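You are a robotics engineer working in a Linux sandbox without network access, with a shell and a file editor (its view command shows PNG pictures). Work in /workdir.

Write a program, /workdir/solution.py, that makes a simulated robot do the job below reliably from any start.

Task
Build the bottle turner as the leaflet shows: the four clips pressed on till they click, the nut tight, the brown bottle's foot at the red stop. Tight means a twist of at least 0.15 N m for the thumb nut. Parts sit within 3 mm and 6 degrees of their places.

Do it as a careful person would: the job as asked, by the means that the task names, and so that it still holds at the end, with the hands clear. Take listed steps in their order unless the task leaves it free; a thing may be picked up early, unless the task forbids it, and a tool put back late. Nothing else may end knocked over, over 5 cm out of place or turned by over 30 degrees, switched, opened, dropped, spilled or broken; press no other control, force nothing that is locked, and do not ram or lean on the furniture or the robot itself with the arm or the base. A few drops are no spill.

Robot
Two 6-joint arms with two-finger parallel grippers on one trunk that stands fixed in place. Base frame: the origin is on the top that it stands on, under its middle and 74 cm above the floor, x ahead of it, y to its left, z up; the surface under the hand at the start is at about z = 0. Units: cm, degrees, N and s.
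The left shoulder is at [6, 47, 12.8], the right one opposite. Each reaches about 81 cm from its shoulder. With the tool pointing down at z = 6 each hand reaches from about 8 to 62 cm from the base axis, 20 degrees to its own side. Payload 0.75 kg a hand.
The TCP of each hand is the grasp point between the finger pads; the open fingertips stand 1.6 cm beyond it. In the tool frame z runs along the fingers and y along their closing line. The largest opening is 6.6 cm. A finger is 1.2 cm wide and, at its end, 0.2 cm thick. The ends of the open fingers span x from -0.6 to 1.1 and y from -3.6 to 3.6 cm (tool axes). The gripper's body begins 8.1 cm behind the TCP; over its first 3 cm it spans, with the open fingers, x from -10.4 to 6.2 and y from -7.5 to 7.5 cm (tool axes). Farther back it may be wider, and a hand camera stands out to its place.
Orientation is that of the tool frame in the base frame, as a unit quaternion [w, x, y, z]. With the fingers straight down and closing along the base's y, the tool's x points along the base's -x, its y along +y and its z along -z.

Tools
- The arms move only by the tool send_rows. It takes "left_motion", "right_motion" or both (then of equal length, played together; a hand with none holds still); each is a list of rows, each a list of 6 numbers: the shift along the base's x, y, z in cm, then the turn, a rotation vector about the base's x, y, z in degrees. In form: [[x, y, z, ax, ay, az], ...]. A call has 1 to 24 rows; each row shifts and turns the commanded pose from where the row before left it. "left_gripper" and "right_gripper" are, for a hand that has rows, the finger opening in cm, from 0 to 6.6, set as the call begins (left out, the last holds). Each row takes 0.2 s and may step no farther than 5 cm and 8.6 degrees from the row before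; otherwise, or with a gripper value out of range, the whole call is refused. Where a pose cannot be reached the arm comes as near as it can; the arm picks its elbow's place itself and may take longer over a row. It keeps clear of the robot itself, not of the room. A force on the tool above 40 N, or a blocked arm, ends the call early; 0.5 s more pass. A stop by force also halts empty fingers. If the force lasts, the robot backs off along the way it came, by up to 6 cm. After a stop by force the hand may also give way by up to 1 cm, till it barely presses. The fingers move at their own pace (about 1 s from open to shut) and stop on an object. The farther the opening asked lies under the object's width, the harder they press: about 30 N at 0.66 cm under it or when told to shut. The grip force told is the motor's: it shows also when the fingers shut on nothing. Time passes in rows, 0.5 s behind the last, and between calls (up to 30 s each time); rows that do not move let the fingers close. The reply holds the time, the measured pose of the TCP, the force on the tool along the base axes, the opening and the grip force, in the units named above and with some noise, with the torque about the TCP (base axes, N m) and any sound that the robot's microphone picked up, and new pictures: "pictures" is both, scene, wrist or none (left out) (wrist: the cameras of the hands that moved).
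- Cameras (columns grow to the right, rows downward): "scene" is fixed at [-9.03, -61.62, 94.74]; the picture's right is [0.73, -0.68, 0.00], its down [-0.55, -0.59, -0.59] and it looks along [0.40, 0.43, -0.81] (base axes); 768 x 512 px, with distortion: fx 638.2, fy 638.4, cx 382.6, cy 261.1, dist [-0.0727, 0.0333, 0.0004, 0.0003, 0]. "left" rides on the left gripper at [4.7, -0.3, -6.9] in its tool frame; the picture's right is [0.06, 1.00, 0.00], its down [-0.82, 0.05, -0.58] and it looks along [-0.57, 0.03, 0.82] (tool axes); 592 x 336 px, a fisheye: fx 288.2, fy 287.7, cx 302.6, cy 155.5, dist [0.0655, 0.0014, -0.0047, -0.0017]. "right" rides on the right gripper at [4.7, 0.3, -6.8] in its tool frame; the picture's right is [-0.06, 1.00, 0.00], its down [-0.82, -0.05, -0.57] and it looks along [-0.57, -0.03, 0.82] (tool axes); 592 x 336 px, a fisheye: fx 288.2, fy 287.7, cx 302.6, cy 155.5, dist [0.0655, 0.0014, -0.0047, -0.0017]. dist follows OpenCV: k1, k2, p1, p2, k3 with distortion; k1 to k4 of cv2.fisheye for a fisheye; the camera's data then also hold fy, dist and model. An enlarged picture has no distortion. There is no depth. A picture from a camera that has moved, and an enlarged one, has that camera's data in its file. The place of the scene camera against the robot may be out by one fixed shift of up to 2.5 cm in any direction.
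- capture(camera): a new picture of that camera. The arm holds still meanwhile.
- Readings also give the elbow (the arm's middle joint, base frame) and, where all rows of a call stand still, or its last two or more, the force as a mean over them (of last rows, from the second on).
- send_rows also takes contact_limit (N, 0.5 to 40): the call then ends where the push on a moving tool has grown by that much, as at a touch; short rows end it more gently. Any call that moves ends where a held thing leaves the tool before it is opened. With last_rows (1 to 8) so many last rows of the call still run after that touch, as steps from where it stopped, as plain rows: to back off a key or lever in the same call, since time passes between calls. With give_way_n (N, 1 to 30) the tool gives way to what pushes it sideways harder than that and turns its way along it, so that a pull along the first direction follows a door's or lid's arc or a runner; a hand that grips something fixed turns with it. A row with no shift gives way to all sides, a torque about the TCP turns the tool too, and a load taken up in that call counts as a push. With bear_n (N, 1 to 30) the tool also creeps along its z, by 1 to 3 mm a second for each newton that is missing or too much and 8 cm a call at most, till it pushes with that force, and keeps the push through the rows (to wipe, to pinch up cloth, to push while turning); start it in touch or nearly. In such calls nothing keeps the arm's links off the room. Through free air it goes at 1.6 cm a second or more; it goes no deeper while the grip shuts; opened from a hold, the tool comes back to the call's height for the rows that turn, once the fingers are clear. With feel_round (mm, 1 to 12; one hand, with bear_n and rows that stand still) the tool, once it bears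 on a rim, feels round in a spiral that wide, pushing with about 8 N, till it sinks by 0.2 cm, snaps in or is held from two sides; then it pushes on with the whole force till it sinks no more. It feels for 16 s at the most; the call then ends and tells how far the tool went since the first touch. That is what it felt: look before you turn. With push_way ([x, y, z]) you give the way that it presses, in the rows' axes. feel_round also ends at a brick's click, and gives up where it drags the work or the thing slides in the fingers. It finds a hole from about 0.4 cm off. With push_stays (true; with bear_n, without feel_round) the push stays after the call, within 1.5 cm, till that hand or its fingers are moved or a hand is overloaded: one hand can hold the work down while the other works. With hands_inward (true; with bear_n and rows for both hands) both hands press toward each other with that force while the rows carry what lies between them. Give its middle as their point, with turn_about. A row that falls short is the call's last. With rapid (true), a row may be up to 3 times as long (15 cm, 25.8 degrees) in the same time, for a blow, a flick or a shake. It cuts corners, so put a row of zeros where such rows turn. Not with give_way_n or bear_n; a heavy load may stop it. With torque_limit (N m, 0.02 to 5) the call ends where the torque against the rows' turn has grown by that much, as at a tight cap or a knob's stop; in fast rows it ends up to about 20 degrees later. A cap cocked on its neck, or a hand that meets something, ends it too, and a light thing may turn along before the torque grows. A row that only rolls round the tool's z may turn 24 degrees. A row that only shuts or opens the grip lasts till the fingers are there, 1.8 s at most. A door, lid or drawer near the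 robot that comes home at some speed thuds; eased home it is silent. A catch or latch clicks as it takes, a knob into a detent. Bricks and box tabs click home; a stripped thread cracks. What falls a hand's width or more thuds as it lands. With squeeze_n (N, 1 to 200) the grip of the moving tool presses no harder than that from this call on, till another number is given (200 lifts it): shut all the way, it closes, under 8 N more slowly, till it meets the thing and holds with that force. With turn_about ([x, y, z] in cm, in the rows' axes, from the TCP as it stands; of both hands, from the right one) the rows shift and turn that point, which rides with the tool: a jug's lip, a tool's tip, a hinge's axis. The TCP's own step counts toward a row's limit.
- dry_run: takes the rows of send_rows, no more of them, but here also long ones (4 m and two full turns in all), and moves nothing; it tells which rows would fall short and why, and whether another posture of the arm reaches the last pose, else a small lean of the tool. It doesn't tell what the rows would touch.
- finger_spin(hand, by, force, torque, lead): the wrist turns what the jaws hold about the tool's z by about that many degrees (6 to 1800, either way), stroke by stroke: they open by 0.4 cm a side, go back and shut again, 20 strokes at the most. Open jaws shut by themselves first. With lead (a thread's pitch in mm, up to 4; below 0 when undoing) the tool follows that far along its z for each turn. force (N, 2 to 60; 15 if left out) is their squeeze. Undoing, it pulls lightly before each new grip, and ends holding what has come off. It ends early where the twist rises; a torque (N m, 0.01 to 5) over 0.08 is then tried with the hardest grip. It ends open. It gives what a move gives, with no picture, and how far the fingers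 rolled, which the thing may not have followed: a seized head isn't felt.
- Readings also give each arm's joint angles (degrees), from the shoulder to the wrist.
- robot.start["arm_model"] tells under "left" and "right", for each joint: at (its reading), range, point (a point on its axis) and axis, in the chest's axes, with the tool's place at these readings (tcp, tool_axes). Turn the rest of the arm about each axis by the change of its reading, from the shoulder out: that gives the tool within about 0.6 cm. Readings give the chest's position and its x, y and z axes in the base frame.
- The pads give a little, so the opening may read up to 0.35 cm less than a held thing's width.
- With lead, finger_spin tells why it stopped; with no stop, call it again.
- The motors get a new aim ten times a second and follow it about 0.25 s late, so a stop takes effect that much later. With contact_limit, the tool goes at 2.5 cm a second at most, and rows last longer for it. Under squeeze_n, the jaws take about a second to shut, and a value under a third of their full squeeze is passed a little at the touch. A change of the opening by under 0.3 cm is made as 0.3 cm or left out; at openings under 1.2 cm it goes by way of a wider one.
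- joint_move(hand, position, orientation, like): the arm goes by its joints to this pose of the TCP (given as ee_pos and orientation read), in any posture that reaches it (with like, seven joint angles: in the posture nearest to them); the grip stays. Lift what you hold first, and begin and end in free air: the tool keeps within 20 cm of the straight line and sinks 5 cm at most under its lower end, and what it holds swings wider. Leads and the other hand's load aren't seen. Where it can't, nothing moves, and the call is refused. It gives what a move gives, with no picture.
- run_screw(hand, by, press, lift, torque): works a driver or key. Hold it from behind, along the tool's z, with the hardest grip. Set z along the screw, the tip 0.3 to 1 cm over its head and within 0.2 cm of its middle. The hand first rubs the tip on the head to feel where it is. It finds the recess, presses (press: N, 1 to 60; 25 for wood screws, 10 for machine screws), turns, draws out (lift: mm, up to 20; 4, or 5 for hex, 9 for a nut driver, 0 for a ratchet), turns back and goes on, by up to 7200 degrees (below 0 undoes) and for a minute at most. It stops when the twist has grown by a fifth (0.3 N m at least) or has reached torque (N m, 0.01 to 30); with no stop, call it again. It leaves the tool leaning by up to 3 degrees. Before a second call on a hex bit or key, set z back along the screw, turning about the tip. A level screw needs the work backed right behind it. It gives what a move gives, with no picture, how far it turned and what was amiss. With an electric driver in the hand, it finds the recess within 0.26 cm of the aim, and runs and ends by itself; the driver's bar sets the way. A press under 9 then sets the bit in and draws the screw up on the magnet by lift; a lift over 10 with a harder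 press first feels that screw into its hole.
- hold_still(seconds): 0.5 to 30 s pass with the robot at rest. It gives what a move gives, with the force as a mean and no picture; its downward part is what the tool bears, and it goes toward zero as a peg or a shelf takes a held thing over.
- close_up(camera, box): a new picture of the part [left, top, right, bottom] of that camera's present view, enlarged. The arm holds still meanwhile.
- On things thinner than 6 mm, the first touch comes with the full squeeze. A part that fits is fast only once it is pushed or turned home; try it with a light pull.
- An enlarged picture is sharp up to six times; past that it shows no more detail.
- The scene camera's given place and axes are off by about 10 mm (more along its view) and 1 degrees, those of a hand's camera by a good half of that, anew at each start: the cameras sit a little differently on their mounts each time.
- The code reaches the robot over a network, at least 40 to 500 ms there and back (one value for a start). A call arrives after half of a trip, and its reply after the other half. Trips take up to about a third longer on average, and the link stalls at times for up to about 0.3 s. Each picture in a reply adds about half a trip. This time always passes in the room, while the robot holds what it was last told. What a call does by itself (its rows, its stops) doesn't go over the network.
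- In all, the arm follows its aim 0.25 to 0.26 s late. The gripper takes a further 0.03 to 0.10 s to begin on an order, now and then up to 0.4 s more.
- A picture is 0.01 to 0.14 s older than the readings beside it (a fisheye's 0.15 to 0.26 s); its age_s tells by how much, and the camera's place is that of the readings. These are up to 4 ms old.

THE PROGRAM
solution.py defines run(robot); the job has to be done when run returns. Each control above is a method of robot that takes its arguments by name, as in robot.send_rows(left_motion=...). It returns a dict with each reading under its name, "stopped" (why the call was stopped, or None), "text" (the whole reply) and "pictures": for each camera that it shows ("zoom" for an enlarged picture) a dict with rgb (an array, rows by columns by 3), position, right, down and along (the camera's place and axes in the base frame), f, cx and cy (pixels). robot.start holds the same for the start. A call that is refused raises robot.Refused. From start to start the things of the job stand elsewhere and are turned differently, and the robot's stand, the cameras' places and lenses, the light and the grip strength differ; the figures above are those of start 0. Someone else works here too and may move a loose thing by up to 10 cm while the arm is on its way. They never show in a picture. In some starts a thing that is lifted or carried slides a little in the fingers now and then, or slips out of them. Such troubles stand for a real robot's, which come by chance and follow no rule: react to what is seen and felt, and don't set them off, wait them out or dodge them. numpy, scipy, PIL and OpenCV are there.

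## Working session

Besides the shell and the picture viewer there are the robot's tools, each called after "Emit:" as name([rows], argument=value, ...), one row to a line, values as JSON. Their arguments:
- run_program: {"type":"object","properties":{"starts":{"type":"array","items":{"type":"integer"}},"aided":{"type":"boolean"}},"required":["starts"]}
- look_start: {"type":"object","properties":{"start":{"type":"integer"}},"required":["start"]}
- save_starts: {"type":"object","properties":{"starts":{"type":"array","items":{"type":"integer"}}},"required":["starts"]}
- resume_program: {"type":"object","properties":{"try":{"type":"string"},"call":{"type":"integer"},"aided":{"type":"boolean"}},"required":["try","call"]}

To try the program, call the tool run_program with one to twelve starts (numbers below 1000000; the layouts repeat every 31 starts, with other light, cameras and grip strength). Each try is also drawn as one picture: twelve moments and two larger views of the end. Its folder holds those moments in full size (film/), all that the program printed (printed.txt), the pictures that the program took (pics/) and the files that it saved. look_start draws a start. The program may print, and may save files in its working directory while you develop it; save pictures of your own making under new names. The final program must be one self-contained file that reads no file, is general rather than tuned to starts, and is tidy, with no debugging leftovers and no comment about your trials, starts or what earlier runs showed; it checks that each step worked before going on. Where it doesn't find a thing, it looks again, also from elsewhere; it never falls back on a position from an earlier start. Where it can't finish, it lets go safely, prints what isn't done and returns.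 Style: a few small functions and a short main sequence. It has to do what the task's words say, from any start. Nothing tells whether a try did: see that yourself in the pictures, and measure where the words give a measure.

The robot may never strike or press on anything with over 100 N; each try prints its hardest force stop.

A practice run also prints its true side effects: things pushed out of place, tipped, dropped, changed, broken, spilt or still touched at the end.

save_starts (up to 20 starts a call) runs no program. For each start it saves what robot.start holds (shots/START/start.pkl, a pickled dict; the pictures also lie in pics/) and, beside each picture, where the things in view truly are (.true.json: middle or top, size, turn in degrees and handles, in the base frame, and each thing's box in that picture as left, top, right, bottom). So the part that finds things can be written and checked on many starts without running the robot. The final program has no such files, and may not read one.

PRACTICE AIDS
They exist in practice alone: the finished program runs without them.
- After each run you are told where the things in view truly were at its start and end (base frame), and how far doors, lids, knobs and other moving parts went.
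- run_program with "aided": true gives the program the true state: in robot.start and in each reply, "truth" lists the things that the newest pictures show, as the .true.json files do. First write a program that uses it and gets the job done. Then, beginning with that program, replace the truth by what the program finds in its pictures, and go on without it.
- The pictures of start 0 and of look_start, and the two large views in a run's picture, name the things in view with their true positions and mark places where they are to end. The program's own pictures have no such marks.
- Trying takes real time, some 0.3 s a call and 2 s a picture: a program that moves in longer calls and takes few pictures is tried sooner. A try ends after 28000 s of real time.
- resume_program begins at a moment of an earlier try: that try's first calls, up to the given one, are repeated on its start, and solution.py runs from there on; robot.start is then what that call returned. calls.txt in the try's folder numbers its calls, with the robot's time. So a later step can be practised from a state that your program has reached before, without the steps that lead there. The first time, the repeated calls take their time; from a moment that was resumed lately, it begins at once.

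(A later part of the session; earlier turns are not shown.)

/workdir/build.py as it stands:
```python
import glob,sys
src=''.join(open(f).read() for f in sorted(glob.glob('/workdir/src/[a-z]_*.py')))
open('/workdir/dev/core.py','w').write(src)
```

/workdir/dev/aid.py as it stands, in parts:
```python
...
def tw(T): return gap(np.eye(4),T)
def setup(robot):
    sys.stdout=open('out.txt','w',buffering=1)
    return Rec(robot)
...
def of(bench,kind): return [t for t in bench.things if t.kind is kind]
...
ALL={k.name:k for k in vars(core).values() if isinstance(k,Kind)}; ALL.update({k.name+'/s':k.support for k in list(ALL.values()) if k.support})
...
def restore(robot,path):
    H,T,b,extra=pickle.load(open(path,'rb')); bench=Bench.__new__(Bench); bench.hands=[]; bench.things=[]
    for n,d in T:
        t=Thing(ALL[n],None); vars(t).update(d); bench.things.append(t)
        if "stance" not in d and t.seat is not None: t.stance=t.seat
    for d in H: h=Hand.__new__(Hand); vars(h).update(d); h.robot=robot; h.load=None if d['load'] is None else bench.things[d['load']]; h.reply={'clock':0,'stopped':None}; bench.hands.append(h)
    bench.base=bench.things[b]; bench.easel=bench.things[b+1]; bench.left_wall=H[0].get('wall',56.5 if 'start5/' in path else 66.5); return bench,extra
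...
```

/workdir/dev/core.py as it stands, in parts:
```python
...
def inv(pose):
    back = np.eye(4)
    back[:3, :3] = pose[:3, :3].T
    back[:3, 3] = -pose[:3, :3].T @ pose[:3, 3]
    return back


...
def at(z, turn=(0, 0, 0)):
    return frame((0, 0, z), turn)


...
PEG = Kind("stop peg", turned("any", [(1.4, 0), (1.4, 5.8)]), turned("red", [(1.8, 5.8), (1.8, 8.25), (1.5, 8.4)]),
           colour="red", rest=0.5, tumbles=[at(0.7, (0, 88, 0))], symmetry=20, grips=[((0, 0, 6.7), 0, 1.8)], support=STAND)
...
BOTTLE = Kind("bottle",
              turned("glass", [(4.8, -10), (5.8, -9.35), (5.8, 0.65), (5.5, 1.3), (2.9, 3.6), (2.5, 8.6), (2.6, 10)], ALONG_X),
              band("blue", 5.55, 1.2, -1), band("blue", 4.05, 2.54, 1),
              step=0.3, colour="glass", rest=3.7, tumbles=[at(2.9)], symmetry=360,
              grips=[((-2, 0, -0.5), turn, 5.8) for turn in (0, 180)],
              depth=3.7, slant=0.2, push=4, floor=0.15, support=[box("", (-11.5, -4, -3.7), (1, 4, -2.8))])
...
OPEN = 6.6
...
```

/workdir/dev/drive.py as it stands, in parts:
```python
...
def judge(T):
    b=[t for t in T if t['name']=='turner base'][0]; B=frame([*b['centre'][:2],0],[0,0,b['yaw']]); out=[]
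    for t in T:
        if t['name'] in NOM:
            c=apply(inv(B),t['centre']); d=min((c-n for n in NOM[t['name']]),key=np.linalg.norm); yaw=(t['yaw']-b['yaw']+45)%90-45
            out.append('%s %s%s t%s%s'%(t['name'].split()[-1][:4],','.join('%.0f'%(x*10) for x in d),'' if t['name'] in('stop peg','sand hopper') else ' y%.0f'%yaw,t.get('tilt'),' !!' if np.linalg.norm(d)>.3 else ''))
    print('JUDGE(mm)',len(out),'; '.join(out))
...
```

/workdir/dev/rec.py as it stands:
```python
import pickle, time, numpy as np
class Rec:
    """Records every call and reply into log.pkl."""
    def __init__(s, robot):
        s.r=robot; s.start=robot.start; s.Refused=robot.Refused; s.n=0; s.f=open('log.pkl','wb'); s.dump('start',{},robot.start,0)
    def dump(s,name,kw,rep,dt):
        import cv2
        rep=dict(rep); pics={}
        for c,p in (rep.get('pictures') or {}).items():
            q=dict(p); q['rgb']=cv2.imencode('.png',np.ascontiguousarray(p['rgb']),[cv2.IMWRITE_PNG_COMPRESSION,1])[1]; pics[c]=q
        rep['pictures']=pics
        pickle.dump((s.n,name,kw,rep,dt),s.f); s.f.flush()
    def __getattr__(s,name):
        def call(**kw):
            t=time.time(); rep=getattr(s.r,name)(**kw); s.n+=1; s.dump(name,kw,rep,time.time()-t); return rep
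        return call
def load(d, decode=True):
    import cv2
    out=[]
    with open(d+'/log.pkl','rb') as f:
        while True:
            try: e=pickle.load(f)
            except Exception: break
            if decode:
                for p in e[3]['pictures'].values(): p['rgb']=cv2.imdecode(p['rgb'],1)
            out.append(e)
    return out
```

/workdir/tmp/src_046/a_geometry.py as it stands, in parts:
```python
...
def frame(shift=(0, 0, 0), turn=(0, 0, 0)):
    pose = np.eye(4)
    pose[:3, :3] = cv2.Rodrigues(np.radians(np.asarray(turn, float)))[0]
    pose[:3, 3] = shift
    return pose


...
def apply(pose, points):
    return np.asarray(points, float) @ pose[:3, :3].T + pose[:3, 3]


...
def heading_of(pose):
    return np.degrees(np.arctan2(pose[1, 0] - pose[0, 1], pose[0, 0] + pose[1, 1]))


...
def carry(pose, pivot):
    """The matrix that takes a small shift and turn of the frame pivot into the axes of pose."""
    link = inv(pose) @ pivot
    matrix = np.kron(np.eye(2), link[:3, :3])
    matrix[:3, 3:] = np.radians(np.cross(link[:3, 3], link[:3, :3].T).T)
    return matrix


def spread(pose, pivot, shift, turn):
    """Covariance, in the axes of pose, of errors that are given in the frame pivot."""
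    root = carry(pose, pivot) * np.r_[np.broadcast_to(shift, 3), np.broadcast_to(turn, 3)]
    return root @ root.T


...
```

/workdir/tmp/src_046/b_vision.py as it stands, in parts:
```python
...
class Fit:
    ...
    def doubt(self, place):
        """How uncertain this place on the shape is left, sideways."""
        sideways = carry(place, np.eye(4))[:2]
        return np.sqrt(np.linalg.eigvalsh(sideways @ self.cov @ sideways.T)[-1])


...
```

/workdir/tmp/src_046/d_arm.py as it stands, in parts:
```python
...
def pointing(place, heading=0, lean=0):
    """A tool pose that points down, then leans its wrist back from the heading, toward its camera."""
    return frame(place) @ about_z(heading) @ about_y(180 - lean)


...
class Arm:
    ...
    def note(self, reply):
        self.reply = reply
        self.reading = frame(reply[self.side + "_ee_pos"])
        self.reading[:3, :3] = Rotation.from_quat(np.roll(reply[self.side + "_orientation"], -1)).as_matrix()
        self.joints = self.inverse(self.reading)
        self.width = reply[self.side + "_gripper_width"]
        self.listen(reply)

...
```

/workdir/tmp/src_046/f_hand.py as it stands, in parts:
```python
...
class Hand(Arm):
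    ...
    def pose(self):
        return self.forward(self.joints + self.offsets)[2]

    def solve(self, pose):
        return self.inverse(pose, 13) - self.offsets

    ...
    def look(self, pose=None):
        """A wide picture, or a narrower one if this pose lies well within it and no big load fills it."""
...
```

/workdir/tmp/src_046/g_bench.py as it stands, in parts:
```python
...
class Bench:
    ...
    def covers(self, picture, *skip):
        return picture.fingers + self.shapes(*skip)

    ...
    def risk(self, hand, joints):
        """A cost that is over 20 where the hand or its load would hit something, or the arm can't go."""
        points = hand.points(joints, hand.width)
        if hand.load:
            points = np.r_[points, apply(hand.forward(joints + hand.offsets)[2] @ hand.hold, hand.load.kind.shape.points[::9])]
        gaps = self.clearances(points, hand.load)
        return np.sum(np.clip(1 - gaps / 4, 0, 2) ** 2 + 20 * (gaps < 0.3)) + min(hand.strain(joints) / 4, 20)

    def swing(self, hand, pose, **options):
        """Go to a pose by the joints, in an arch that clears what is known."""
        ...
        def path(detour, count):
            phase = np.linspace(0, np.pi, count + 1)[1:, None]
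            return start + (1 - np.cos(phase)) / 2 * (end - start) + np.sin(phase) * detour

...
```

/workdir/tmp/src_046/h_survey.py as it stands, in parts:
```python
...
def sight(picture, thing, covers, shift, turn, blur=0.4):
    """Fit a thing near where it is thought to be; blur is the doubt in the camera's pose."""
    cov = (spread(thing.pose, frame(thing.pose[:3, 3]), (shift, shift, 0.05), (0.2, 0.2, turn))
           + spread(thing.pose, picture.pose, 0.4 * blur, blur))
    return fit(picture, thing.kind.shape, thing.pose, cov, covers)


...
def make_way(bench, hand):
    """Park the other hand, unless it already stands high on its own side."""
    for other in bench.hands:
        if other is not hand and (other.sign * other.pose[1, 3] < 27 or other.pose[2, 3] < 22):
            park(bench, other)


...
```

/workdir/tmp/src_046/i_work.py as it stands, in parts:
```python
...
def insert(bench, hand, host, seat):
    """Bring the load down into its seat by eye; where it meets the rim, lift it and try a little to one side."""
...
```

```bash
cd /workdir; cat dev/drive.py; cat dev/r5.py; cat dev/b.sh; cat dev/s.sh; cat dev/ov.py; cat devsol.sh; cat final.py; ls runs | tail -14; ls runs/046_start115
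```

```text
from aid import *
import traceback,time
NOM={'stop peg':[(-11,-2,5.4)],'bearing block':[(x,y,3.7) for x,y in BLOCK_HOLES],'roller':[(-5,.6,5.4),(-5,-4.6,5.4)],'bearing clip':[(x,y,6.05) for x,y in BLOCK_HOLES],
 'hopper post':[(7.8,5.5,7.9)],'catch pan':[(10,-2,2.7)],'small brown bottle':[(-.05,-2,8.65)],'hopper arm':[(7.8,1.65,13.4)],'sand hopper':[(7.8,-2,14.6)]}
def judge(T):
    b=[t for t in T if t['name']=='turner base'][0]; B=frame([*b['centre'][:2],0],[0,0,b['yaw']]); out=[]
    for t in T:
        if t['name'] in NOM:
            c=apply(inv(B),t['centre']); d=min((c-n for n in NOM[t['name']]),key=np.linalg.norm); yaw=(t['yaw']-b['yaw']+45)%90-45
            out.append('%s %s%s t%s%s'%(t['name'].split()[-1][:4],','.join('%.0f'%(x*10) for x in d),'' if t['name'] in('stop peg','sand hopper') else ' y%.0f'%yaw,t.get('tilt'),' !!' if np.linalg.norm(d)>.3 else ''))
    print('JUDGE(mm)',len(out),'; '.join(out))
def drop(robot,bench,plan,mode,rng):
    h=plan.hand; th=h.load
    if mode=='lie':
        spots=sorted(bench.free_spots(th,at(th.kind.rests[0][2,3])),key=lambda s:30*(s[0,3]<20)+np.linalg.norm(s[:2,3]-th.pose[:2,3])+rng.uniform(0,12))
        for k in range(400):
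            a=rng.uniform(0,2*np.pi); s=spots[min(k//12,len(spots)-1)]
            P=moved(frame(s[:3,3])@about_z(rng.uniform(-180,180))@at(0),(0,0,0),rng.uniform(35,60)*np.array([np.cos(a),np.sin(a),0])*(.3 if th.kind in(PAN,ARM,BOTTLE,ROLLER) else 1))
            P[2,3]+=2.5-apply(P,th.kind.shape.points)[:,2].min()
            if bench.effort(h,P@inv(h.hold),6.6,1,th)<2.5: break
        bench.swing(h,moved(P,(0,0,3))@inv(h.hold)); h.glide(P@inv(h.hold))
    print('== DROP',mode,th.kind.name,tw(h.pose@h.hold),robot.n)
    robot.send_rows(**{h.side+'_motion':[[0]*6]*3,h.side+'_gripper':6.6}); robot.send_rows(**{h.side+'_motion':[[0,0,2,0,0,0]]*5}); h.command=moved(h.command,(0,0,10))
    T=robot.capture(camera='scene').get('truth') or []; p=(h.pose@h.hold)[:2,3]
    for t in sorted([t for t in T if KINDS.get(t['name']) is th.kind],key=lambda t:np.linalg.norm(t['centre'][:2]-p))[:1]: print('== FELL',t['name'],t['centre'],t['yaw'],t['tilt'])
    h.grip(0)
def go(robot,state=None,stop=99,drops={}):
    start=int(os.getcwd().split('start')[-1]); todo=dict(drops.get(start,{})); take0=core.take; rng=np.random.default_rng(start)
    def take(bench,plan):
        take0(bench,plan)
        if count[0]-1 in todo: drop(robot,bench,plan,todo.pop(count[0]-1),rng)
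    core.take=take
    robot=setup(robot); done=[]; count=[0]; orig=core.persist; t0=time.time()
    if state:
        bench,done=restore(robot,'/workdir/runs/'+state); robot.n=int(state.split('_')[-1][:-4])
        for h in bench.hands: h.note(robot.start if 'right_ee_pos' in robot.start else robot.hold_still(seconds=.5))
        core.Bench=lambda robot: bench
    def persist(bench,step,*args):
        k=count[0]; count[0]+=1
        if k<len(done): return None if done[k] is None else bench.things[done[k]]
        if k>=stop: raise core.GiveUp('dev stop')
        save(bench,robot,'%d %s'%(k,step.__name__),list(done))
        r=orig(bench,step,*args); done.append(bench.things.index(r) if isinstance(r,Thing) else None); return r
    core.persist=persist; fits=open('fits.pkl','wb'); fit0=core.fit; names={id(k.shape):n for n,k in ALL.items()}
    def fit(picture,shape,*a):
        r=fit0(picture,shape,*a)
        if id(shape) in names: pickle.dump((robot.n,names[id(shape)],picture.pose,r.pose,r.score,picture.cast),fits); fits.flush()
        return r
    core.fit=fit
    try: core.run(robot)
    except Exception: traceback.print_exc(file=sys.stdout)
    T=robot.capture(camera='scene').get('truth')
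    if T: judge(T)
    print('real %.0f s'%(time.time()-t0))
from aid import *
from rec import load
import re
for d in sorted(glob.glob('../runs/04[3-9]*')+glob.glob('../runs/038*')+glob.glob('../runs/05*')):
    if len(sys.argv)>1 and not any(a in d for a in sys.argv[1:]): continue
    if not os.path.exists(d+'/out.txt'): continue
    txt=open(d+'/out.txt').read()
    if 'insert bottle' not in txt: continue
    seg=txt.split('insert bottle')[-1].split('SAVED')[0]; g=lambda l:np.array(l.split('[')[1].split(']')[0].split(),float)
    ins=[g(l) for l in seg.splitlines() if l.startswith('in ')]; fin=[(l.split()[2],g(l)) for l in seg.splitlines() if l.startswith('final')]; held=[l.split()[1] for l in seg.splitlines() if l.startswith('held')]
    J=[l for l in txt.splitlines() if 'JUDGE' in l][0]; b=re.search(r'bott (\S+) y(\S+)',J); p=re.search(r'peg (\S+) t(\d+)',J); bl=re.findall(r'bloc \S+ y\S+ t(\d+)',J)
    print(d.split('start')[1],'gap %+.1f'%(.5+int(b.group(1).split(',')[0])-int(p.group(1).split(',')[0])),'pegt',p.group(2),'blk',''.join(bl),'in',ins[-1][[0,2]],'fin',[(s,float(f[0])) for s,f in fin],'held',held[-1])
#!/bin/bash
# b.sh NNN : summary of a batch
for d in /workdir/runs/$1_start*; do echo "--- ${d##*/} $(grep -c '^== take' $d/out.txt) takes, $(grep -h 'square up' $d/out.txt | cut -c12-18)"; /workdir/dev/s.sh ${d##*/} "^== (DROP|set)|Setback|LOST|JUDGE|Not done|Trace|Error" 600 | grep -v "slipped out" | sed -E 's/(bloc|roll|bott|peg|pan|post|clip) [-0-9][^;!]*(; |$)//g; s/stopped in row.*//'| uniq -c | sed -E 's/^ +1 //' | cut -c1-200; done
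#!/bin/bash
# s.sh RUN [pattern] : short form of a run's log
grep -E "${2:-^==|^in |^final|Setback|LOST|JUDGE|Not done|Trace|Error|real}" /workdir/runs/$1/out.txt | grep -v SAVED | sed -E 's/ +/ /g; s/\[ /[/g; s/\b0\././g' | cut -c1-${3:-400}
"""ov.py RUN call call ... : close-ups with the outlines of the fits that the program made on them (needs fits.pkl)"""
from aid import *
from tools import overlay,montage,load
run=sys.argv[1]; want=[int(a) for a in sys.argv[2:] if a.isdigit()]; crop=[a for a in sys.argv[2:] if a.startswith('c')]
log={e[0]:e for e in load('../runs/'+run,False)}; F={}
with open('../runs/%s/fits.pkl'%run,'rb') as f:
    while True:
        try: n,name,cam,pose,score,cast=pickle.load(f)
        except Exception: break
        F.setdefault(n,{}); old=F[n].get(name)
        if old is None or score>old[2]+.07: F[n][name]=(cam,pose,score,cast)
ims=[];lab=[]
for n in want:
    while log[n][1]!='close_up': n+=1
    d=dict(log[n][3]['pictures']['zoom']); d['rgb']=cv2.imdecode(d['rgb'],1); fs=F.get(n,{})
    cam,_,_,cast=next(iter(fs.values())) if fs else (np.eye(4),0,0,(0,0)); P=Picture(d,cam,cast)
    items=[(ALL[k].shape,v[1]) for k,v in fs.items() if not(crop and k in('base','leaflet'))]
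    ims.append(overlay(P,items,3,int(crop[0][1:])) if crop else overlay(P,items,1)); lab.append(str(n))
montage(ims,'../tmp/m.png',min(len(ims),4 if crop else 3),1 if crop else min(1,2.3/min(len(ims),3)),lab)
#!/bin/bash
# devsol.sh [args of go] : solution.py := dev wrapper
cd /workdir; python3 build.py
printf "import sys; sys.path.insert(0,'/workdir/dev')\nfrom drive import go\ndef run(robot): go(robot%s)\n" "${1:+,$1}" > solution.py
"""src -> solution.py without the debug prints"""
import glob,re
src=''.join(open(f).read() for f in sorted(glob.glob('/workdir/src/[a-z]_*.py')))
src=re.sub(r'^ *print\("(?!Not done).*\n','',src,flags=re.M)
src=src.replace('self.maps, self.data, self.cast = {}, data, cast','self.maps = {}')
open('/workdir/solution.py','w').write(src)
compile(src,'solution.py','exec')
045_start110
045_start111
046_start112
046_start113
046_start114
046_start115
046_start116
046_start117
046_start118
046_start119
046_start120
046_start121
046_start122
046_start123
calls.txt
film
film.png
fits.pkl
log.pkl
out.txt
pics
printed.txt
solution.py
state_0.pkl
state_122.pkl
state_152.pkl
state_183.pkl
state_214.pkl
state_246.pkl
state_280.pkl
state_306.pkl
state_319.pkl
state_32.pkl
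state_347.pkl
state_361.pkl
state_390.pkl
state_404.pkl
state_448.pkl
state_462.pkl
state_503.pkl
state_539.pkl
state_594.pkl
state_60.pkl
state_664.pkl
state_837.pkl
state_91.pkl
```

```bash
cd /workdir/dev; python3 r5.py 046; cd ..; grep -n -A45 "== take bottle" runs/046_start115/out.txt | cut -c1-200 | head -70
```

```text
112 gap +0.5 pegt 0 blk 1002 in [0.01 0.09] fin [('0.55', -0.01)] held 0.69
113 gap +1.5 pegt 0 blk 4443 in [-0.01  0.29] fin [('0.52', 0.16), ('0.49', 0.04)] held 0.72
114 gap +1.5 pegt 0 blk 0003 in [0.07 0.09] fin [('0.57', 0.15)] held 0.68
115 gap +4.5 pegt 0 blk 0410 in [0.16 0.14] fin [('0.60', 0.22)] held 0.59
116 gap +0.5 pegt 0 blk 0014 in [ 0.05 -0.05] fin [('0.52', 0.05)] held 0.60
117 gap +0.5 pegt 0 blk 1403 in [0.08 0.08] fin [('0.58', 0.08)] held 0.65
118 gap -0.5 pegt 0 blk 0004 in [-0.07  0.08] fin [('0.51', 0.03)] held 0.57
119 gap +0.5 pegt 0 blk 4440 in [0.03 0.1 ] fin [('0.50', 0.09)] held 0.72
120 gap +3.5 pegt 0 blk 1444 in [ 0.07 -0.38] fin [('0.39', 0.13), ('0.49', 0.13)] held 0.54
121 gap -0.5 pegt 1 blk 0042 in [-0.09  0.15] fin [('0.58', -0.12)] held 0.71
122 gap +1.5 pegt 0 blk 0420 in [0.04 0.01] fin [('0.56', -0.06)] held 0.68
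123 gap -0.5 pegt 0 blk 0101 in [ 0.   -0.04] fin [('0.52', 0.08)] held 0.70
511:== take bottle right cost 1.6 lean 36 5.8 6.6 [ 48.8  -26.93   3.7 ] 866.4 539
512-see 0.77 0.68 911 [-0.44  0.61 -0.11 -0.5   0.33 -0.04]
513-  settle 1 [ 0.07 -0.01 -0.02]
514-see 0.81 0.76 975 [ 0.01 -0.01  0.04 -0.09 -0.01  0.  ]
515-  settle 1 [ 0.04  0.05 -0.02]
516-  settle 1 [ 0.   -0.01  0.  ]
517-grip 5.72 [ 0.01  0.    0.    0.16 -0.3   0.1 ]
518-== insert bottle effort 0.3 549
519-held 0.60 0.58 569 [ 0.01  0.02  0.03 -0.02  1.37 -0.45] 
520-base 0.00 0.00 0.00 0.35 [0. 0. 0. 0. 0. 0.]
521-held 0.62 0.58 569 [ 0.   -0.   -0.   -0.13  0.05  0.34] 
522-base 0.00 0.00 0.00 0.36 [0. 0. 0. 0. 0. 0.]
523-held 0.60 0.60 594 [-0.01 -0.   -0.   -0.04 -0.47  0.85] 
524-base 0.00 0.00 0.00 0.37 [0. 0. 0. 0. 0. 0.]
525-held 0.60 0.60 571 [ 0.01 -0.   -0.01 -0.48 -0.59 -0.41] 
526-base 1.00 1.00 0.02 0.36 [-0.08  0.    0.01  0.01  0.04  0.08]
527-held 0.60 0.54 588 [-0.01 -0.   -0.   -0.16 -0.88  0.64] 
528-base 1.00 0.96 0.06 0.20 [-0.05 -0.21 -0.11 -0.02  0.22 -0.25]
529-held 0.53 0.53 587 [-0.02 -0.01  0.01  0.21  0.17  0.53] 
530-base 1.00 1.00 0.06 0.36 [0.12 0.03 0.11 0.01 0.17 0.23]
531-base? left (np.float64(0.97), 690, array([ 34.38,  11.37,   0.  ,   0.28,  -0.13, -89.13]))
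532-  hover [ 1.28 -0.03  5.36 -0.06 -0.5   0.22]
533-held 0.60 0.55 586 [ 0.01  0.01 -0.02 -0.42 -0.11 -0.56] 
534-base 0.00 0.00 0.00 0.35 [0. 0. 0. 0. 0. 0.]
535-  hover [ 0.84 -0.06  5.06  0.14  0.09 -0.01]
536-held 0.59 0.57 600 [-0.    0.    0.   -0.21 -0.04  0.07] 
537-base 0.00 0.00 0.00 0.35 [0. 0. 0. 0. 0. 0.]
538-  hover [ 0.83 -0.08  4.03 -0.31 -0.05 -0.14]
539-  settle 0 [ 0.08 -0.    0.12]
540-  sink 0 [ 0.75  0.03  3.52  0.05  0.1  -0.09] [-4.3, -6.8, -1.1]  
541-  sink 0 [ 0.57  0.1   3.25  0.34  0.27 -0.27] [2.1, 2.1, 1.8]  
542-  sink 0 [ 0.6  -0.    2.91  0.22  0.02  0.19] [1.5, 1.4, 1.0]  
543-  sink 0 [ 0.5   0.02  2.13 -0.03  0.03 -0.08] [1.9, 0.7, 1.4]  
544-  sink 0 [ 0.23 -0.01  1.54  0.18  0.28 -0.24] [1.7, 2.7, 1.3]  
545-  sink 0 [ 0.21  0.02  0.67 -0.14 -0.38 -0.15] [-7.5, -13.3, -1.8]  
546-  sink 0 [ 0.13 -0.01  0.13  0.27  0.02  0.31] [0.7, 1.0, 2.3]  
547-held 0.59 0.56 601 [ 0.   -0.   -0.    0.   -0.19  0.21] 
548-base 0.92 0.93 0.03 0.34 [-0.22 -0.01 -0.13 -0.02  0.15  0.27]
549-in [ 0.16 -0.19  0.14  0.25  0.36 -0.01]
550-base 0.99 0.99 0.18 0.10 [-0.11  0.11 -0.06  0.02  0.23  0.23]
551-final 0.60 0.60 887 [ 0.22  0.09 -0.12 -0.83 -0.09  0.62] 0.57 
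552-== SAVED 594 20 mount 941.0 963.3
553-== take hopper arm right cost 1.0 lean 0 3 4.6 [ 24.23 -30.76   0.6 ] 963.3 594
554-see 0.12 0.11 753 [ 0.65  0.63  0.01  0.15 -0.13 -7.79]
555-Setback: the hopper arm isn't where it was.
556-scan 0 right 76.50999999999999 [90]
```

```bash
cd /workdir; for s in 112 113 115 119 120 121; do echo $s; grep JUDGE runs/046_start$s/out.txt; done; cat dev/r4.py; cd dev; python3 r4.py 046_start119 | cut -c1-200; cat aid.py
```

```text
112
JUDGE(mm) 15 bloc 0,-1,0 y-1 t1; bloc 1,2,0 y0 t0; bloc -0,1,0 y-1 t0; bloc 1,1,0 y0 t2; roll -0,-0,0 y-1 t12; roll 1,2,0 y0 t8; bott -0,1,0 y0 t5; peg 0,1,0 t0; post 1,-1,0 y0 t1; arm -0,-2,-1 y-2 t1; hopp -1,-1,-1 t1; pan -0,0,0 y0 t0; clip -0,1,-0 y-1 t0; clip 1,2,-0 y0 t2; clip 1,2,-0 y-1 t0
113
JUDGE(mm) 15 bloc 0,-1,1 y0 t4; bloc 1,1,1 y1 t4; bloc -0,0,1 y1 t4; bloc 1,-3,1 y0 t3 !!; roll -1,3,-0 y1 t5; roll 0,-4,-0 y0 t32 !!; bott 1,-0,-1 y1 t2; peg 0,-2,-0 t0; post -0,-0,-0 y0 t1; arm -1,-2,-1 y-1 t1; hopp -1,-1,-1 t1; pan 0,1,-0 y1 t0; clip -0,1,0 y1 t4; clip 0,3,0 y1 t4 !!; clip 0,-2,0 y1 t4
115
JUDGE(mm) 15 bloc -1,-0,0 y0 t0; bloc -1,1,1 y0 t4; bloc -1,-1,0 y0 t1; bloc 0,1,0 y0 t0; roll 0,2,0 y0 t7; roll 0,-1,0 y0 t12; bott 3,-0,0 y0 t3; peg -1,-0,0 t0; post -0,-2,0 y0 t1; arm -0,-2,-1 y-2 t1; hopp -2,-3,-1 t1 !!; pan -1,-0,0 y0 t0; clip -1,-1,-0 y0 t1; clip 0,1,-0 y0 t0; clip -1,2,0 y0 t4
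119
JUDGE(mm) 15 bloc 0,1,1 y0 t4; bloc -1,-1,1 y0 t4; bloc 0,1,1 y0 t4; bloc 0,-1,-0 y0 t0; roll 1,3,-0 y0 t6; roll 1,-2,-0 y-1 t33; bott 0,-1,-1 y0 t1; peg -0,-0,-0 t0; post -1,-2,-0 y0 t1; arm -1,-2,-1 y-1 t1; hopp -1,-2,-1 t1; pan -1,-1,-0 y0 t0; clip -0,2,0 y1 t4; clip -0,-3,0 y0 t4 !!; clip 0,2,0 y-1 t4
120
JUDGE(mm) 15 bloc -0,0,-0 y-1 t1; bloc 0,1,1 y0 t4; bloc -0,3,1 y0 t4; bloc -1,-1,1 y-1 t4; roll 2,3,-0 y0 t7 !!; roll 0,-1,-0 y-1 t9; bott 2,0,-1 y0 t2; peg -1,1,-0 t0; post 0,-1,-0 y0 t1; arm -0,-2,-1 y-1 t1; hopp -1,-2,-1 t1; pan -1,-1,-0 y-1 t0; clip 0,2,0 y0 t4; clip -0,4,0 y0 t4 !!; clip -1,-2,0 y0 t4
121
JUDGE(mm) 15 bloc -1,2,0 y0 t0; bloc -1,1,0 y0 t0; bloc -1,2,1 y0 t4; bloc -1,-0,0 y0 t2; roll 0,3,0 y0 t26; roll 0,-0,0 y-1 t101; bott -2,1,-1 y0 t0; peg -1,1,0 t1; post -0,-1,0 y0 t1; arm -0,-2,-1 y-1 t1; hopp -1,-3,-1 t1; pan -1,1,0 y0 t0; clip -1,3,0 y0 t4; clip -1,1,-0 y-1 t0; clip -1,2,-0 y-1 t0
from aid import *
from rec import load
for run in sys.argv[1:]:
    L=load('../runs/'+run,False); sv={int(l.split()[3]):int(l.split()[2]) for l in open('../runs/%s/out.txt'%run) if 'SAVED' in l}
    last={}; out=[]
    for n,name,kw,rep,_ in L:
        if not rep['pictures'] or n<sv[9]: continue
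        T=rep.get('truth') or []; b=[t for t in T if t['name']=='turner base']
        if not b: continue
        B=frame([*b[0]['centre'][:2],0],[0,0,b[0]['yaw']]); ch=False
        for t in T:
            if t['name']=='bearing block':
                c=apply(inv(B),t['centre']); k=int(np.argmin([np.hypot(c[0]-x,c[1]-y) for x,y in BLOCK_HOLES]))
                if abs(last.get(k,0)-t['tilt'])>=2: ch=True; last[k]=t['tilt']
        if ch: s=max(k for k,v in sv.items() if v<=n); out.append('s%d+%d:%s'%(s,n-sv[s],''.join(str(last.get(k,0)) for k in range(4))))
    print(run,'bottle step has',sv[20]-sv[19],'calls',' '.join(out))
046_start119 bottle step has 48 calls s19+45:2300 s20+34:2320 s21+0:4320 s21+54:4340
import sys; sys.path[:0]=['/workdir/dev','/workdir']
from rec import Rec
import core
from core import *
np.set_printoptions(precision=2,suppress=True,linewidth=220)
KINDS={'stop peg':PEG,'bearing block':BLOCK,'roller':ROLLER,'bearing clip':CLIP,'hopper post':POST,'catch pan':PAN,'small brown bottle':BOTTLE,'hopper arm':ARM,'sand hopper':HOPPER}
def tw(T): return gap(np.eye(4),T)
def setup(robot):
    sys.stdout=open('out.txt','w',buffering=1)
    return Rec(robot)
def from_truth(bench,T):
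    b=[t for t in T if t['name']=='turner base'][0]; B=frame([*b['centre'][:2],0],[0,0,b['yaw']]); C=bench.base.pose@inv(B); print('world shift',tw(C))
    for t in T:
        if t['name'] in KINDS: k=KINDS[t['name']]; bench.add(k,C@frame([*t['centre'][:2],0],[0,0,t['yaw']])@k.rests[0])
def of(bench,kind): return [t for t in bench.things if t.kind is kind]
def compare(bench,T):
    b=[t for t in T if t['name']=='turner base'][0]; B=frame([*b['centre'][:2],0],[0,0,b['yaw']]); C=bench.base.pose@inv(B); print('world shift',tw(C))
    for t in T:
        if t['name'] in KINDS:
            k=KINDS[t['name']]; G=C@frame([*t['centre'][:2],0],[0,0,t['yaw']])@k.rests[0]
            ds=[gap(G,th.pose) for th in of(bench,k) if th.pose is not None]; print('  ',t['name'],min(ds,key=lambda d:np.linalg.norm(d[:2]))[[0,1,5]] if ds else None)

import pickle,os,glob
ALL={k.name:k for k in vars(core).values() if isinstance(k,Kind)}; ALL.update({k.name+'/s':k.support for k in list(ALL.values()) if k.support})
NAME={id(k):n for n,k in ALL.items()}
def save(bench,robot,tag,extra=None):
    H=[{k:v for k,v in vars(h).items() if k not in('robot','reply','load')} for h in bench.hands]
    for d,h in zip(H,bench.hands): d['load']=bench.things.index(h.load) if h.load else None
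    T=[(NAME[id(t.kind)],{k:v for k,v in vars(t).items() if k!='kind'}) for t in bench.things]
    H[0]['wall']=bench.left_wall; pickle.dump((H,T,bench.things.index(bench.base),extra),open('state_%d.pkl'%robot.n,'wb')); print('== SAVED',robot.n,tag,bench.hands[0].reply['clock'],bench.hands[1].reply['clock'])
def restore(robot,path):
    H,T,b,extra=pickle.load(open(path,'rb')); bench=Bench.__new__(Bench); bench.hands=[]; bench.things=[]
    for n,d in T:
        t=Thing(ALL[n],None); vars(t).update(d); bench.things.append(t)
        if "stance" not in d and t.seat is not None: t.stance=t.seat
    for d in H: h=Hand.__new__(Hand); vars(h).update(d); h.robot=robot; h.load=None if d['load'] is None else bench.things[d['load']]; h.reply={'clock':0,'stopped':None}; bench.hands.append(h)
    bench.base=bench.things[b]; bench.easel=bench.things[b+1]; bench.left_wall=H[0].get('wall',56.5 if 'start5/' in path else 66.5); return bench,extra
def truth_rel(h,name):
    T=h.robot.capture(camera='scene')['truth']; b=[t for t in T if t['name']=='turner base']
    for t in T:
        if t['name']==name and b:
            B=frame([*b[0]['centre'][:2],0],[0,0,b[0]['yaw']]); c=apply(inv(B),t['centre'])
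            if abs(c[0])<17 and abs(c[1])<9: print('   TRUE',name,c,t['yaw']-b[0]['yaw'],t['tilt'],t['foot_top_z'])
```

```bash
cd /workdir; cat runs/046_start119/printed.txt | tail -40 | cut -c1-260; python3 - <<'E'
import json
T=json.load(open('/workdir/shots/0/pics/000_scene.true.json')) if False else None
import glob
f=glob.glob('/workdir/shots/0/**/*scene*.true.json',recursive=True)[0]
T=json.load(open(f))
print(json.dumps(T)[:1500])
E
```

```text
{"time_s": 0.0, "things": [{"name": "turner base", "centre": [36.8, -5.3, 2.3], "size": [32.0, 16.0, 4.6], "yaw": -107.0, "tilt": 0, "foot_top_z": [0.0, 4.6], "box": [289, 182, 404, 344]}, {"name": "bearing block", "centre": [26.9, 39.8, 2.5], "size": [1.4, 2.2, 5.0], "yaw": -71.0, "tilt": 0, "foot_top_z": [0.0, 5.0], "box": [172, 141, 189, 166]}, {"name": "bearing block", "centre": [30.4, 29.8, 2.5], "size": [1.4, 2.2, 5.0], "yaw": -123.0, "tilt": 0, "foot_top_z": [0.0, 5.0], "box": [214, 158, 229, 182]}, {"name": "bearing block", "centre": [19.7, 9.9, 2.5], "size": [1.4, 2.2, 5.0], "yaw": -57.0, "tilt": 0, "foot_top_z": [0.0, 5.0], "box": [227, 242, 243, 269]}, {"name": "bearing block", "centre": [29.7, 16.4, 2.5], "size": [1.4, 2.2, 5.0], "yaw": -88.0, "tilt": 0, "foot_top_z": [0.0, 5.0], "box": [249, 195, 267, 221]}, {"name": "roller", "centre": [41.4, 28.9, 2.3], "size": [18.2, 2.8, 2.8], "yaw": -85.0, "tilt": 11, "foot_top_z": [0.7, 3.9], "box": [239, 124, 299, 169]}, {"name": "roller", "centre": [47.8, 29.5, 2.3], "size": [18.2, 2.8, 2.8], "yaw": -85.0, "tilt": 11, "foot_top_z": [0.7, 3.9], "box": [261, 111, 321, 152]}, {"name": "small brown bottle", "centre": [51.8, -45.1, 3.7], "size": [20.0, 5.8, 5.8], "yaw": -122.0, "tilt": 0, "foot_top_z": [0.8, 6.7], "box": [556, 279, 626, 397]}, {"name": "stop peg", "centre":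 [33.5, -28.7, 4.7], "size": [1.8, 1.8, 8.4], "yaw": 99.0, "tilt": 0, "foot_top_z": [0.5, 8.9]}, {"name": "hopper post", "centre": [34.6, -35.3, 7.2], "size
```

```bash
cd /workdir/dev; grep -n "SAVED" ../runs/046_start120/out.txt | sed -n 20,21p; grep -A60 "== insert bottle" ../runs/046_start120/out.txt | sed '/SAVED/q' | cut -c1-160 | tail -22; grep close_up ../runs/046_start120/calls.txt | awk '{print $1}' | tr '\n' ' ' | cut -c1-1500
```

```text
520:== SAVED 542 19 mount 734.9 856.8
558:== SAVED 580 20 mount 734.9 911.6
  hover [0.82 0.13 4.32 0.26 0.08 0.14]
  settle 1 [-0.02  0.03  0.12]
  sink 0 [ 0.78  0.05  3.86 -0.01  0.14 -0.03] [-0.3, -1.4, 0.1]  
  sink 0 [ 0.77  0.06  3.59 -0.08 -0.1  -0.03] [0.1, -1.8, 0.4]  
  sink 0 [ 0.64  0.11  3.43  0.08  0.06 -0.07] [1.6, 2.5, 2.5]  
  sink 0 [ 0.61  0.12  3.34  0.08  0.06 -0.07] [3.0, 3.1, 2.5]  
  sink 4 [ 0.81 -0.05  2.82 -0.22 -0.61 -0.14] [-3.9, -8.2, -5.5]  
  sink 0 [ 0.53 -0.01  2.35  0.01  0.14  0.01] [2.0, 1.8, 2.1]  
  sink 0 [ 0.31  0.06  1.86  0.16  0.31 -0.13] [0.9, 0.5, 2.0]  
  sink 0 [0.24 0.   1.12 0.03 0.13 0.09] [-3.0, -6.1, -2.2]  
  sink 0 [ 0.13  0.01  0.56 -0.05  0.21  0.06] [2.0, 3.8, 2.5]  
  sink 0 [ 0.04  0.02  0.34  0.02  0.3  -0.05] [-5.9, -12.5, -3.2]  
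  sink 0 [-0.06 -0.01  0.35  0.09  0.38 -0.06] [-0.9, -2.1, 0.7]  
  sink 4 [ 0.17  0.05 -0.2  -0.01 -0.28  0.11] [-0.8, -2.3, 1.7]  
held 0.54 0.56 996 [-0.14 -0.    0.19 -0.09 -0.94 -0.05] 
base 0.99 0.99 0.11 0.17 [ 0.03  0.03  0.02  0.16 -0.03  0.03]
in [ 0.07 -0.04 -0.38 -0.19  0.62  0.12]
base 0.99 0.99 0.19 0.10 [-0.02  0.08  0.02  0.1  -0.14  0.  ]
final 0.44 0.39 896 [ 0.13  0.21 -0.25  0.14  1.4  -1.52] 0.49 [ 0.77  0.21  0.49 -2.78 -4.25 -1.3 ]
base 0.99 0.98 0.31 0.03 [-0.01 -0.02  0.01  0.05 -0.22 -0.08]
final 0.47 0.49 851 [ 0.13  0.15 -0.24 -0.78  0.46 -0.45] 0.51 
== SAVED 580 20 mount 734.9 911.6
5 8 11 15 18 21 24 28 33 36 39 42 46 48 56 58 60 70 73 76 78 86 88 90 100 103 106 108 116 118 120 130 133 137 139 147 149 151 161 164 169 171 180 182 184 195 198 200 209 212 218 220 228 230 232 247 250 253 255 262 264 266 279 282 285 287 294 296 298 304 307 310 312 324 326 334 336 338 346 349 353 355 368 370 379 381 383 389 392 397 399 413 415 422 432 434 442 444 446 452 455 461 463 474 476 487 489 491 503 506 510 512 520 522 524 539 542 546 548 555 557 559 574 577 580 584 586 594 597 601 603 612 615 619 621 629 631 633 639 643 647 655 661 667 674 680 687 693 699 705 711 717 723 730 736 742 749 760 762 770 772 774 784 788 
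```

```bash
cd /workdir/dev; python3 ov.py 046_start120 546 548 574 577 580
```

```text
(no output)
```

View /workdir/tmp/m.png

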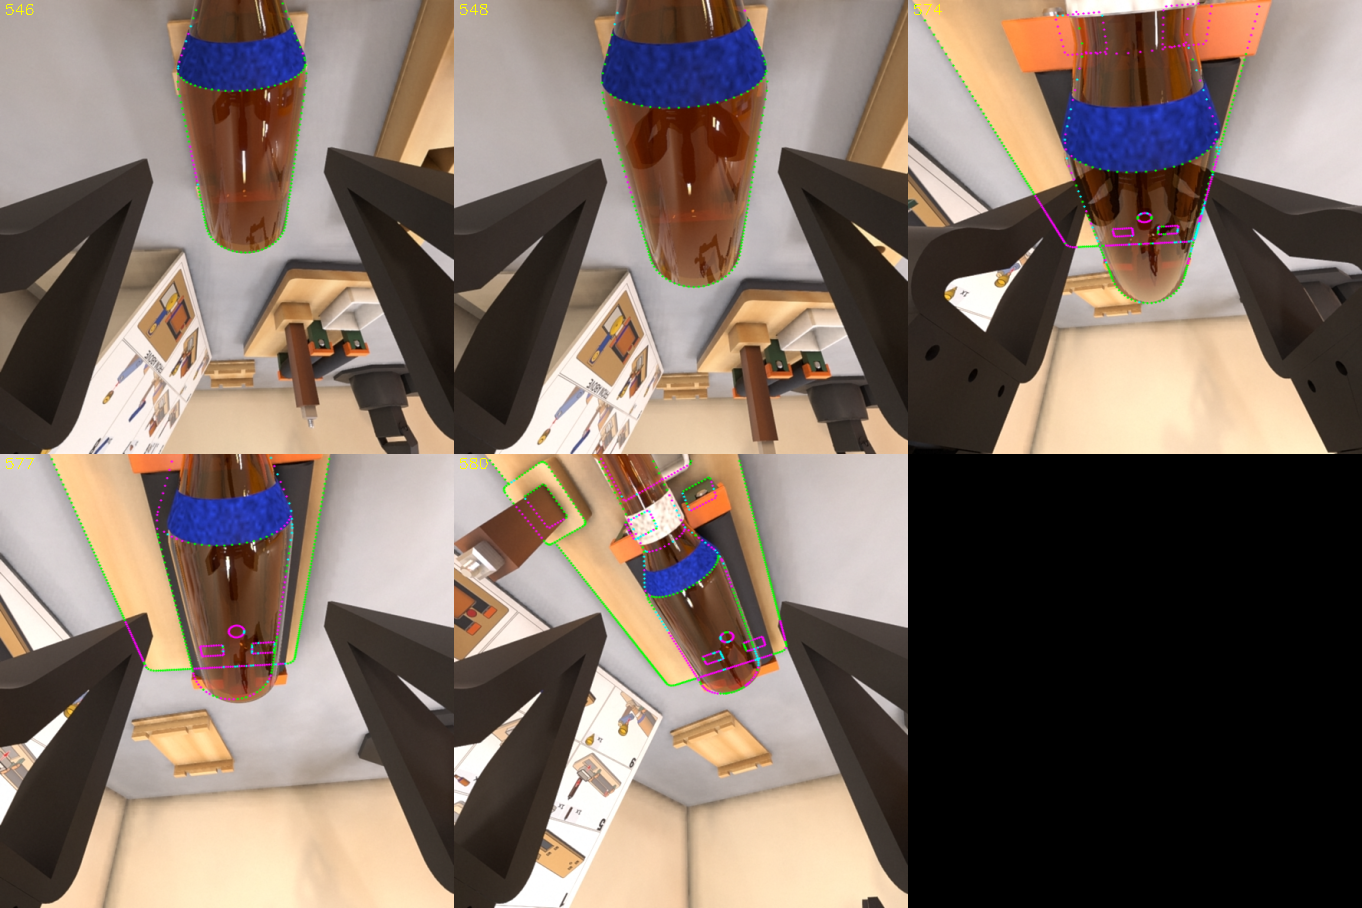

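```bash
cd /workdir; cat > dev/x1.py <<'E'
from aid import *
import traceback
def go(robot,states):
    start=int(os.getcwd().split('start')[-1]); state=states[start]
    robot=setup(robot); bench,done=restore(robot,'/workdir/runs/'+state); robot.n=int(state.split('_')[-1][:-4])
    for h in bench.hands: h.note(robot.start if 'right_ee_pos' in robot.start else robot.hold_still(seconds=.5))
    fits=open('fits.pkl','wb'); fit0=core.fit; names={id(k.shape):n for n,k in ALL.items()}
    def fit(picture,shape,*a):
        r=fit0(picture,shape,*a)
        if id(shape) in names: pickle.dump((robot.n,names[id(shape)],picture.pose,r.pose,r.score,picture.cast),fits); fits.flush()
        return r
    core.fit=fit
    bottle=of(bench,BOTTLE)[0]; peg=of(bench,PEG)[0]
    try:
        for h in bench.hands:
            make_way(bench,h)
            for head,lean,dist in ((0,0,8),(0,20,9),(0,-20,8),(-40*h.sign,0,8),(-90,-25,8)):
                foot=apply(bench.base.pose,(-10,-2,9)); pose=pointing(foot,heading_of(bench.base.pose)+90+head,lean)@at(-dist)
                r=bench.risk(h,h.solve(pose)); print('view',h.side,head,lean,dist,'risk %.1f'%r)
                if r>=20: continue
                bench.swing(h,pose,width=OPEN); P=h.look(frame(foot))
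                base=core.sight(P,bench.base,bench.covers(P,bench.base),.3,1.5); print(robot.n,'base %.2f %.2f'%(base.score,base.doubt(frame((-10,-2,9)))))
                for th in (bottle,peg):
                    g=base.pose@th.seat; link=carry(g,base.pose)
                    f=fit(P,th.kind.shape,g,link@base.cov@link.T+spread(g,g,*(((.4,.1,.1),(1,.5,1)) if th is bottle else (.03,2))),bench.covers(P,th))
                    print('   ',th.kind.name,'%.2f %d'%(f.score,f.seen),tw(inv(base.pose)@f.pose@(at(7.4) if th is peg else np.eye(4))))
        from drive import judge
        judge(robot.capture(camera='scene')['truth'])
    except Exception: traceback.print_exc(file=sys.stdout)
E
python3 build.py
cat > solution.py <<'E'
import sys; sys.path.insert(0,'/workdir/dev')
from x1 import go
def run(robot): go(robot,{120:'046_start120/state_580.pkl',115:'046_start115/state_594.pkl'})
E
```

```text
(no output)
```

Emit:
resume_program(try="046_start120", call=580, aided=true)

```text
start 120: the program ran to its end; ended at 969 s after 25 calls; force stops 0; side effects: none; picture: runs/047_start120/film.png
truly, at the start (base frame, cm): turner base middle [34.5, 1.5, 2.3], turned -97.0 degrees; bearing block middle [26.3, 50.1, 2.5], turned -76.0 degrees; bearing block middle [18.8, 26.4, 2.5], turned -108.0 degrees; bearing block middle [35.4, 26.1, 2.5], turned -123.0 degrees; bearing block middle [32.5, 22.3, 2.5], turned -92.0 degrees; roller middle [43.8, 38.8, 2.3], turned -88.0 degrees; roller middle [50.2, 39.1, 2.3], turned -88.0 degrees; small brown bottle middle [46.4, -36.5, 3.7], turned -87.0 degrees; stop peg middle [33.0, -24.7, 4.7], turned 98.0 degrees; hopper post middle [33.9, -31.3, 7.2], turned -82.0 degrees; hopper arm middle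 [23.4, -33.4, 0.6], turned -151.0 degrees; sand hopper middle [34.9, -39.1, 3.7], turned 98.0 degrees; catch pan middle [13.0, -8.2, 1.5], turned -106.0 degrees; bearing clip middle [37.2, 35.3, 0.7], turned -117.0 degrees; bearing clip middle [18.0, 33.3, 0.7], turned -87.0 degrees; bearing clip middle [21.5, 37.4, 0.7], turned -99.0 degrees
truly, at the end (base frame, cm): turner base middle [34.5, 1.5, 2.3], turned -97.0 degrees; bearing block middle [31.6, 15.4, 3.7], turned -98.0 degrees; bearing block middle [34.8, -2.0, 3.8], turned -97.0 degrees; bearing block middle [36.9, 14.7, 3.7], turned -97.0 degrees; bearing block middle [29.4, -1.2, 3.8], turned -98.0 degrees; roller middle [36.0, 6.2, 5.4], turned -97.0 degrees; roller middle [30.3, 7.0, 5.4], turned -98.0 degrees; small brown bottle middle [32.5, 1.7, 8.6], turned -97.0 degrees; stop peg middle [34.0, 12.7, 5.4], turned 178.0 degrees; hopper post middle [39.0, -6.9, 7.9], turned -97.0 degrees; hopper arm middle [23.4, -33.4, 0.6], turned -151.0 degrees; sand hopper middle [34.9, -39.1, 3.7], turned 98.0 degrees; catch pan middle [31.2, -8.1, 2.7], turned -98.0 degrees; bearing clip middle [35.0, -2.0, 6.1], turned -97.0 degrees; bearing clip middle [37.1, 14.7, 6.1], turned 83.0 degrees; bearing clip middle [29.3, -1.2, 6.1], turned 83.0 degrees
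```

```bash
cd /workdir/dev; cat ../runs/047_start120/out.txt | cut -c1-400; python3 ov.py 047_start120 $(grep -E "^[0-9]+ base" ../runs/047_start120/out.txt | awk '{print $1}' | head -6)
```

```text
view left 0 0 8 risk 0.2
585 base 1.00 0.06
    bottle 0.42 727 [ 0.1  -2.    8.41 -0.03 -0.12  1.06]
    stop peg 0.66 91 [-11.03  -1.99   8.54   0.11  -0.06  -0.13]
view left 0 20 9 risk 0.0
588 base 0.99 0.08
    bottle 0.72 737 [ 0.11 -1.92  8.49  0.16 -0.26  0.09]
    stop peg 0.73 97 [-11.05  -1.9    8.47  -0.09   0.01  -0.08]
view left 0 -20 8 risk 0.1
591 base 1.00 0.06
    bottle 0.69 675 [ 0.13 -2.46  8.75  0.98 -0.47  0.1 ]
    stop peg 0.69 101 [-11.02  -1.99   8.59  -0.08  -0.1    0.  ]
view left -40 0 8 risk 0.2
594 base 0.97 0.05
    bottle 0.38 488 [ 0.12 -2.25  8.6   0.4  -0.25 -0.3 ]
    stop peg 0.68 107 [-11.04  -2.     8.56   0.05  -0.22  -0.06]
view left -90 -25 8 risk 0.3
597 base 0.99 0.04
    bottle 0.47 1146 [ 0.07 -1.95  8.53 -0.05 -0.44  0.11]
    stop peg 0.70 88 [-11.    -1.98   8.59  -0.15   0.02   0.01]
view right 0 0 8 risk 20.4
view right 0 20 9 risk 20.2
view right 0 -20 8 risk 20.8
view right 40 0 8 risk 20.8
view right -90 -25 8 risk 0.3
604 base 0.98 0.04
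    bottle 0.47 1102 [ 0.07 -1.95  8.54  0.03 -0.39  0.06]
    stop peg 0.70 77 [-10.99  -1.99   8.59  -0.11   0.09   0.01]
JUDGE(mm) 15 bloc -0,0,-0 y-1 t3; bloc 0,1,1 y0 t4; bloc 0,2,-0 y0 t3; bloc -1,-1,1 y-1 t4; roll 2,3,-0 y0 t7 !!; roll 1,-2,-0 y-1 t13; bott 1,-0,-1 y0 t1; peg -1,1,-0 t0; post -0,-0,-0 y0 t0; arm 282,-84,-128 y36 t0 !!; hopp 324,73,-109 t0 !!; pan -1,-1,-0 y-1 t0; clip 0,3,0 y0 t4 !!; clip -0,4,0 y0 t3 !!; clip -1,-2,0 y0 t4
```

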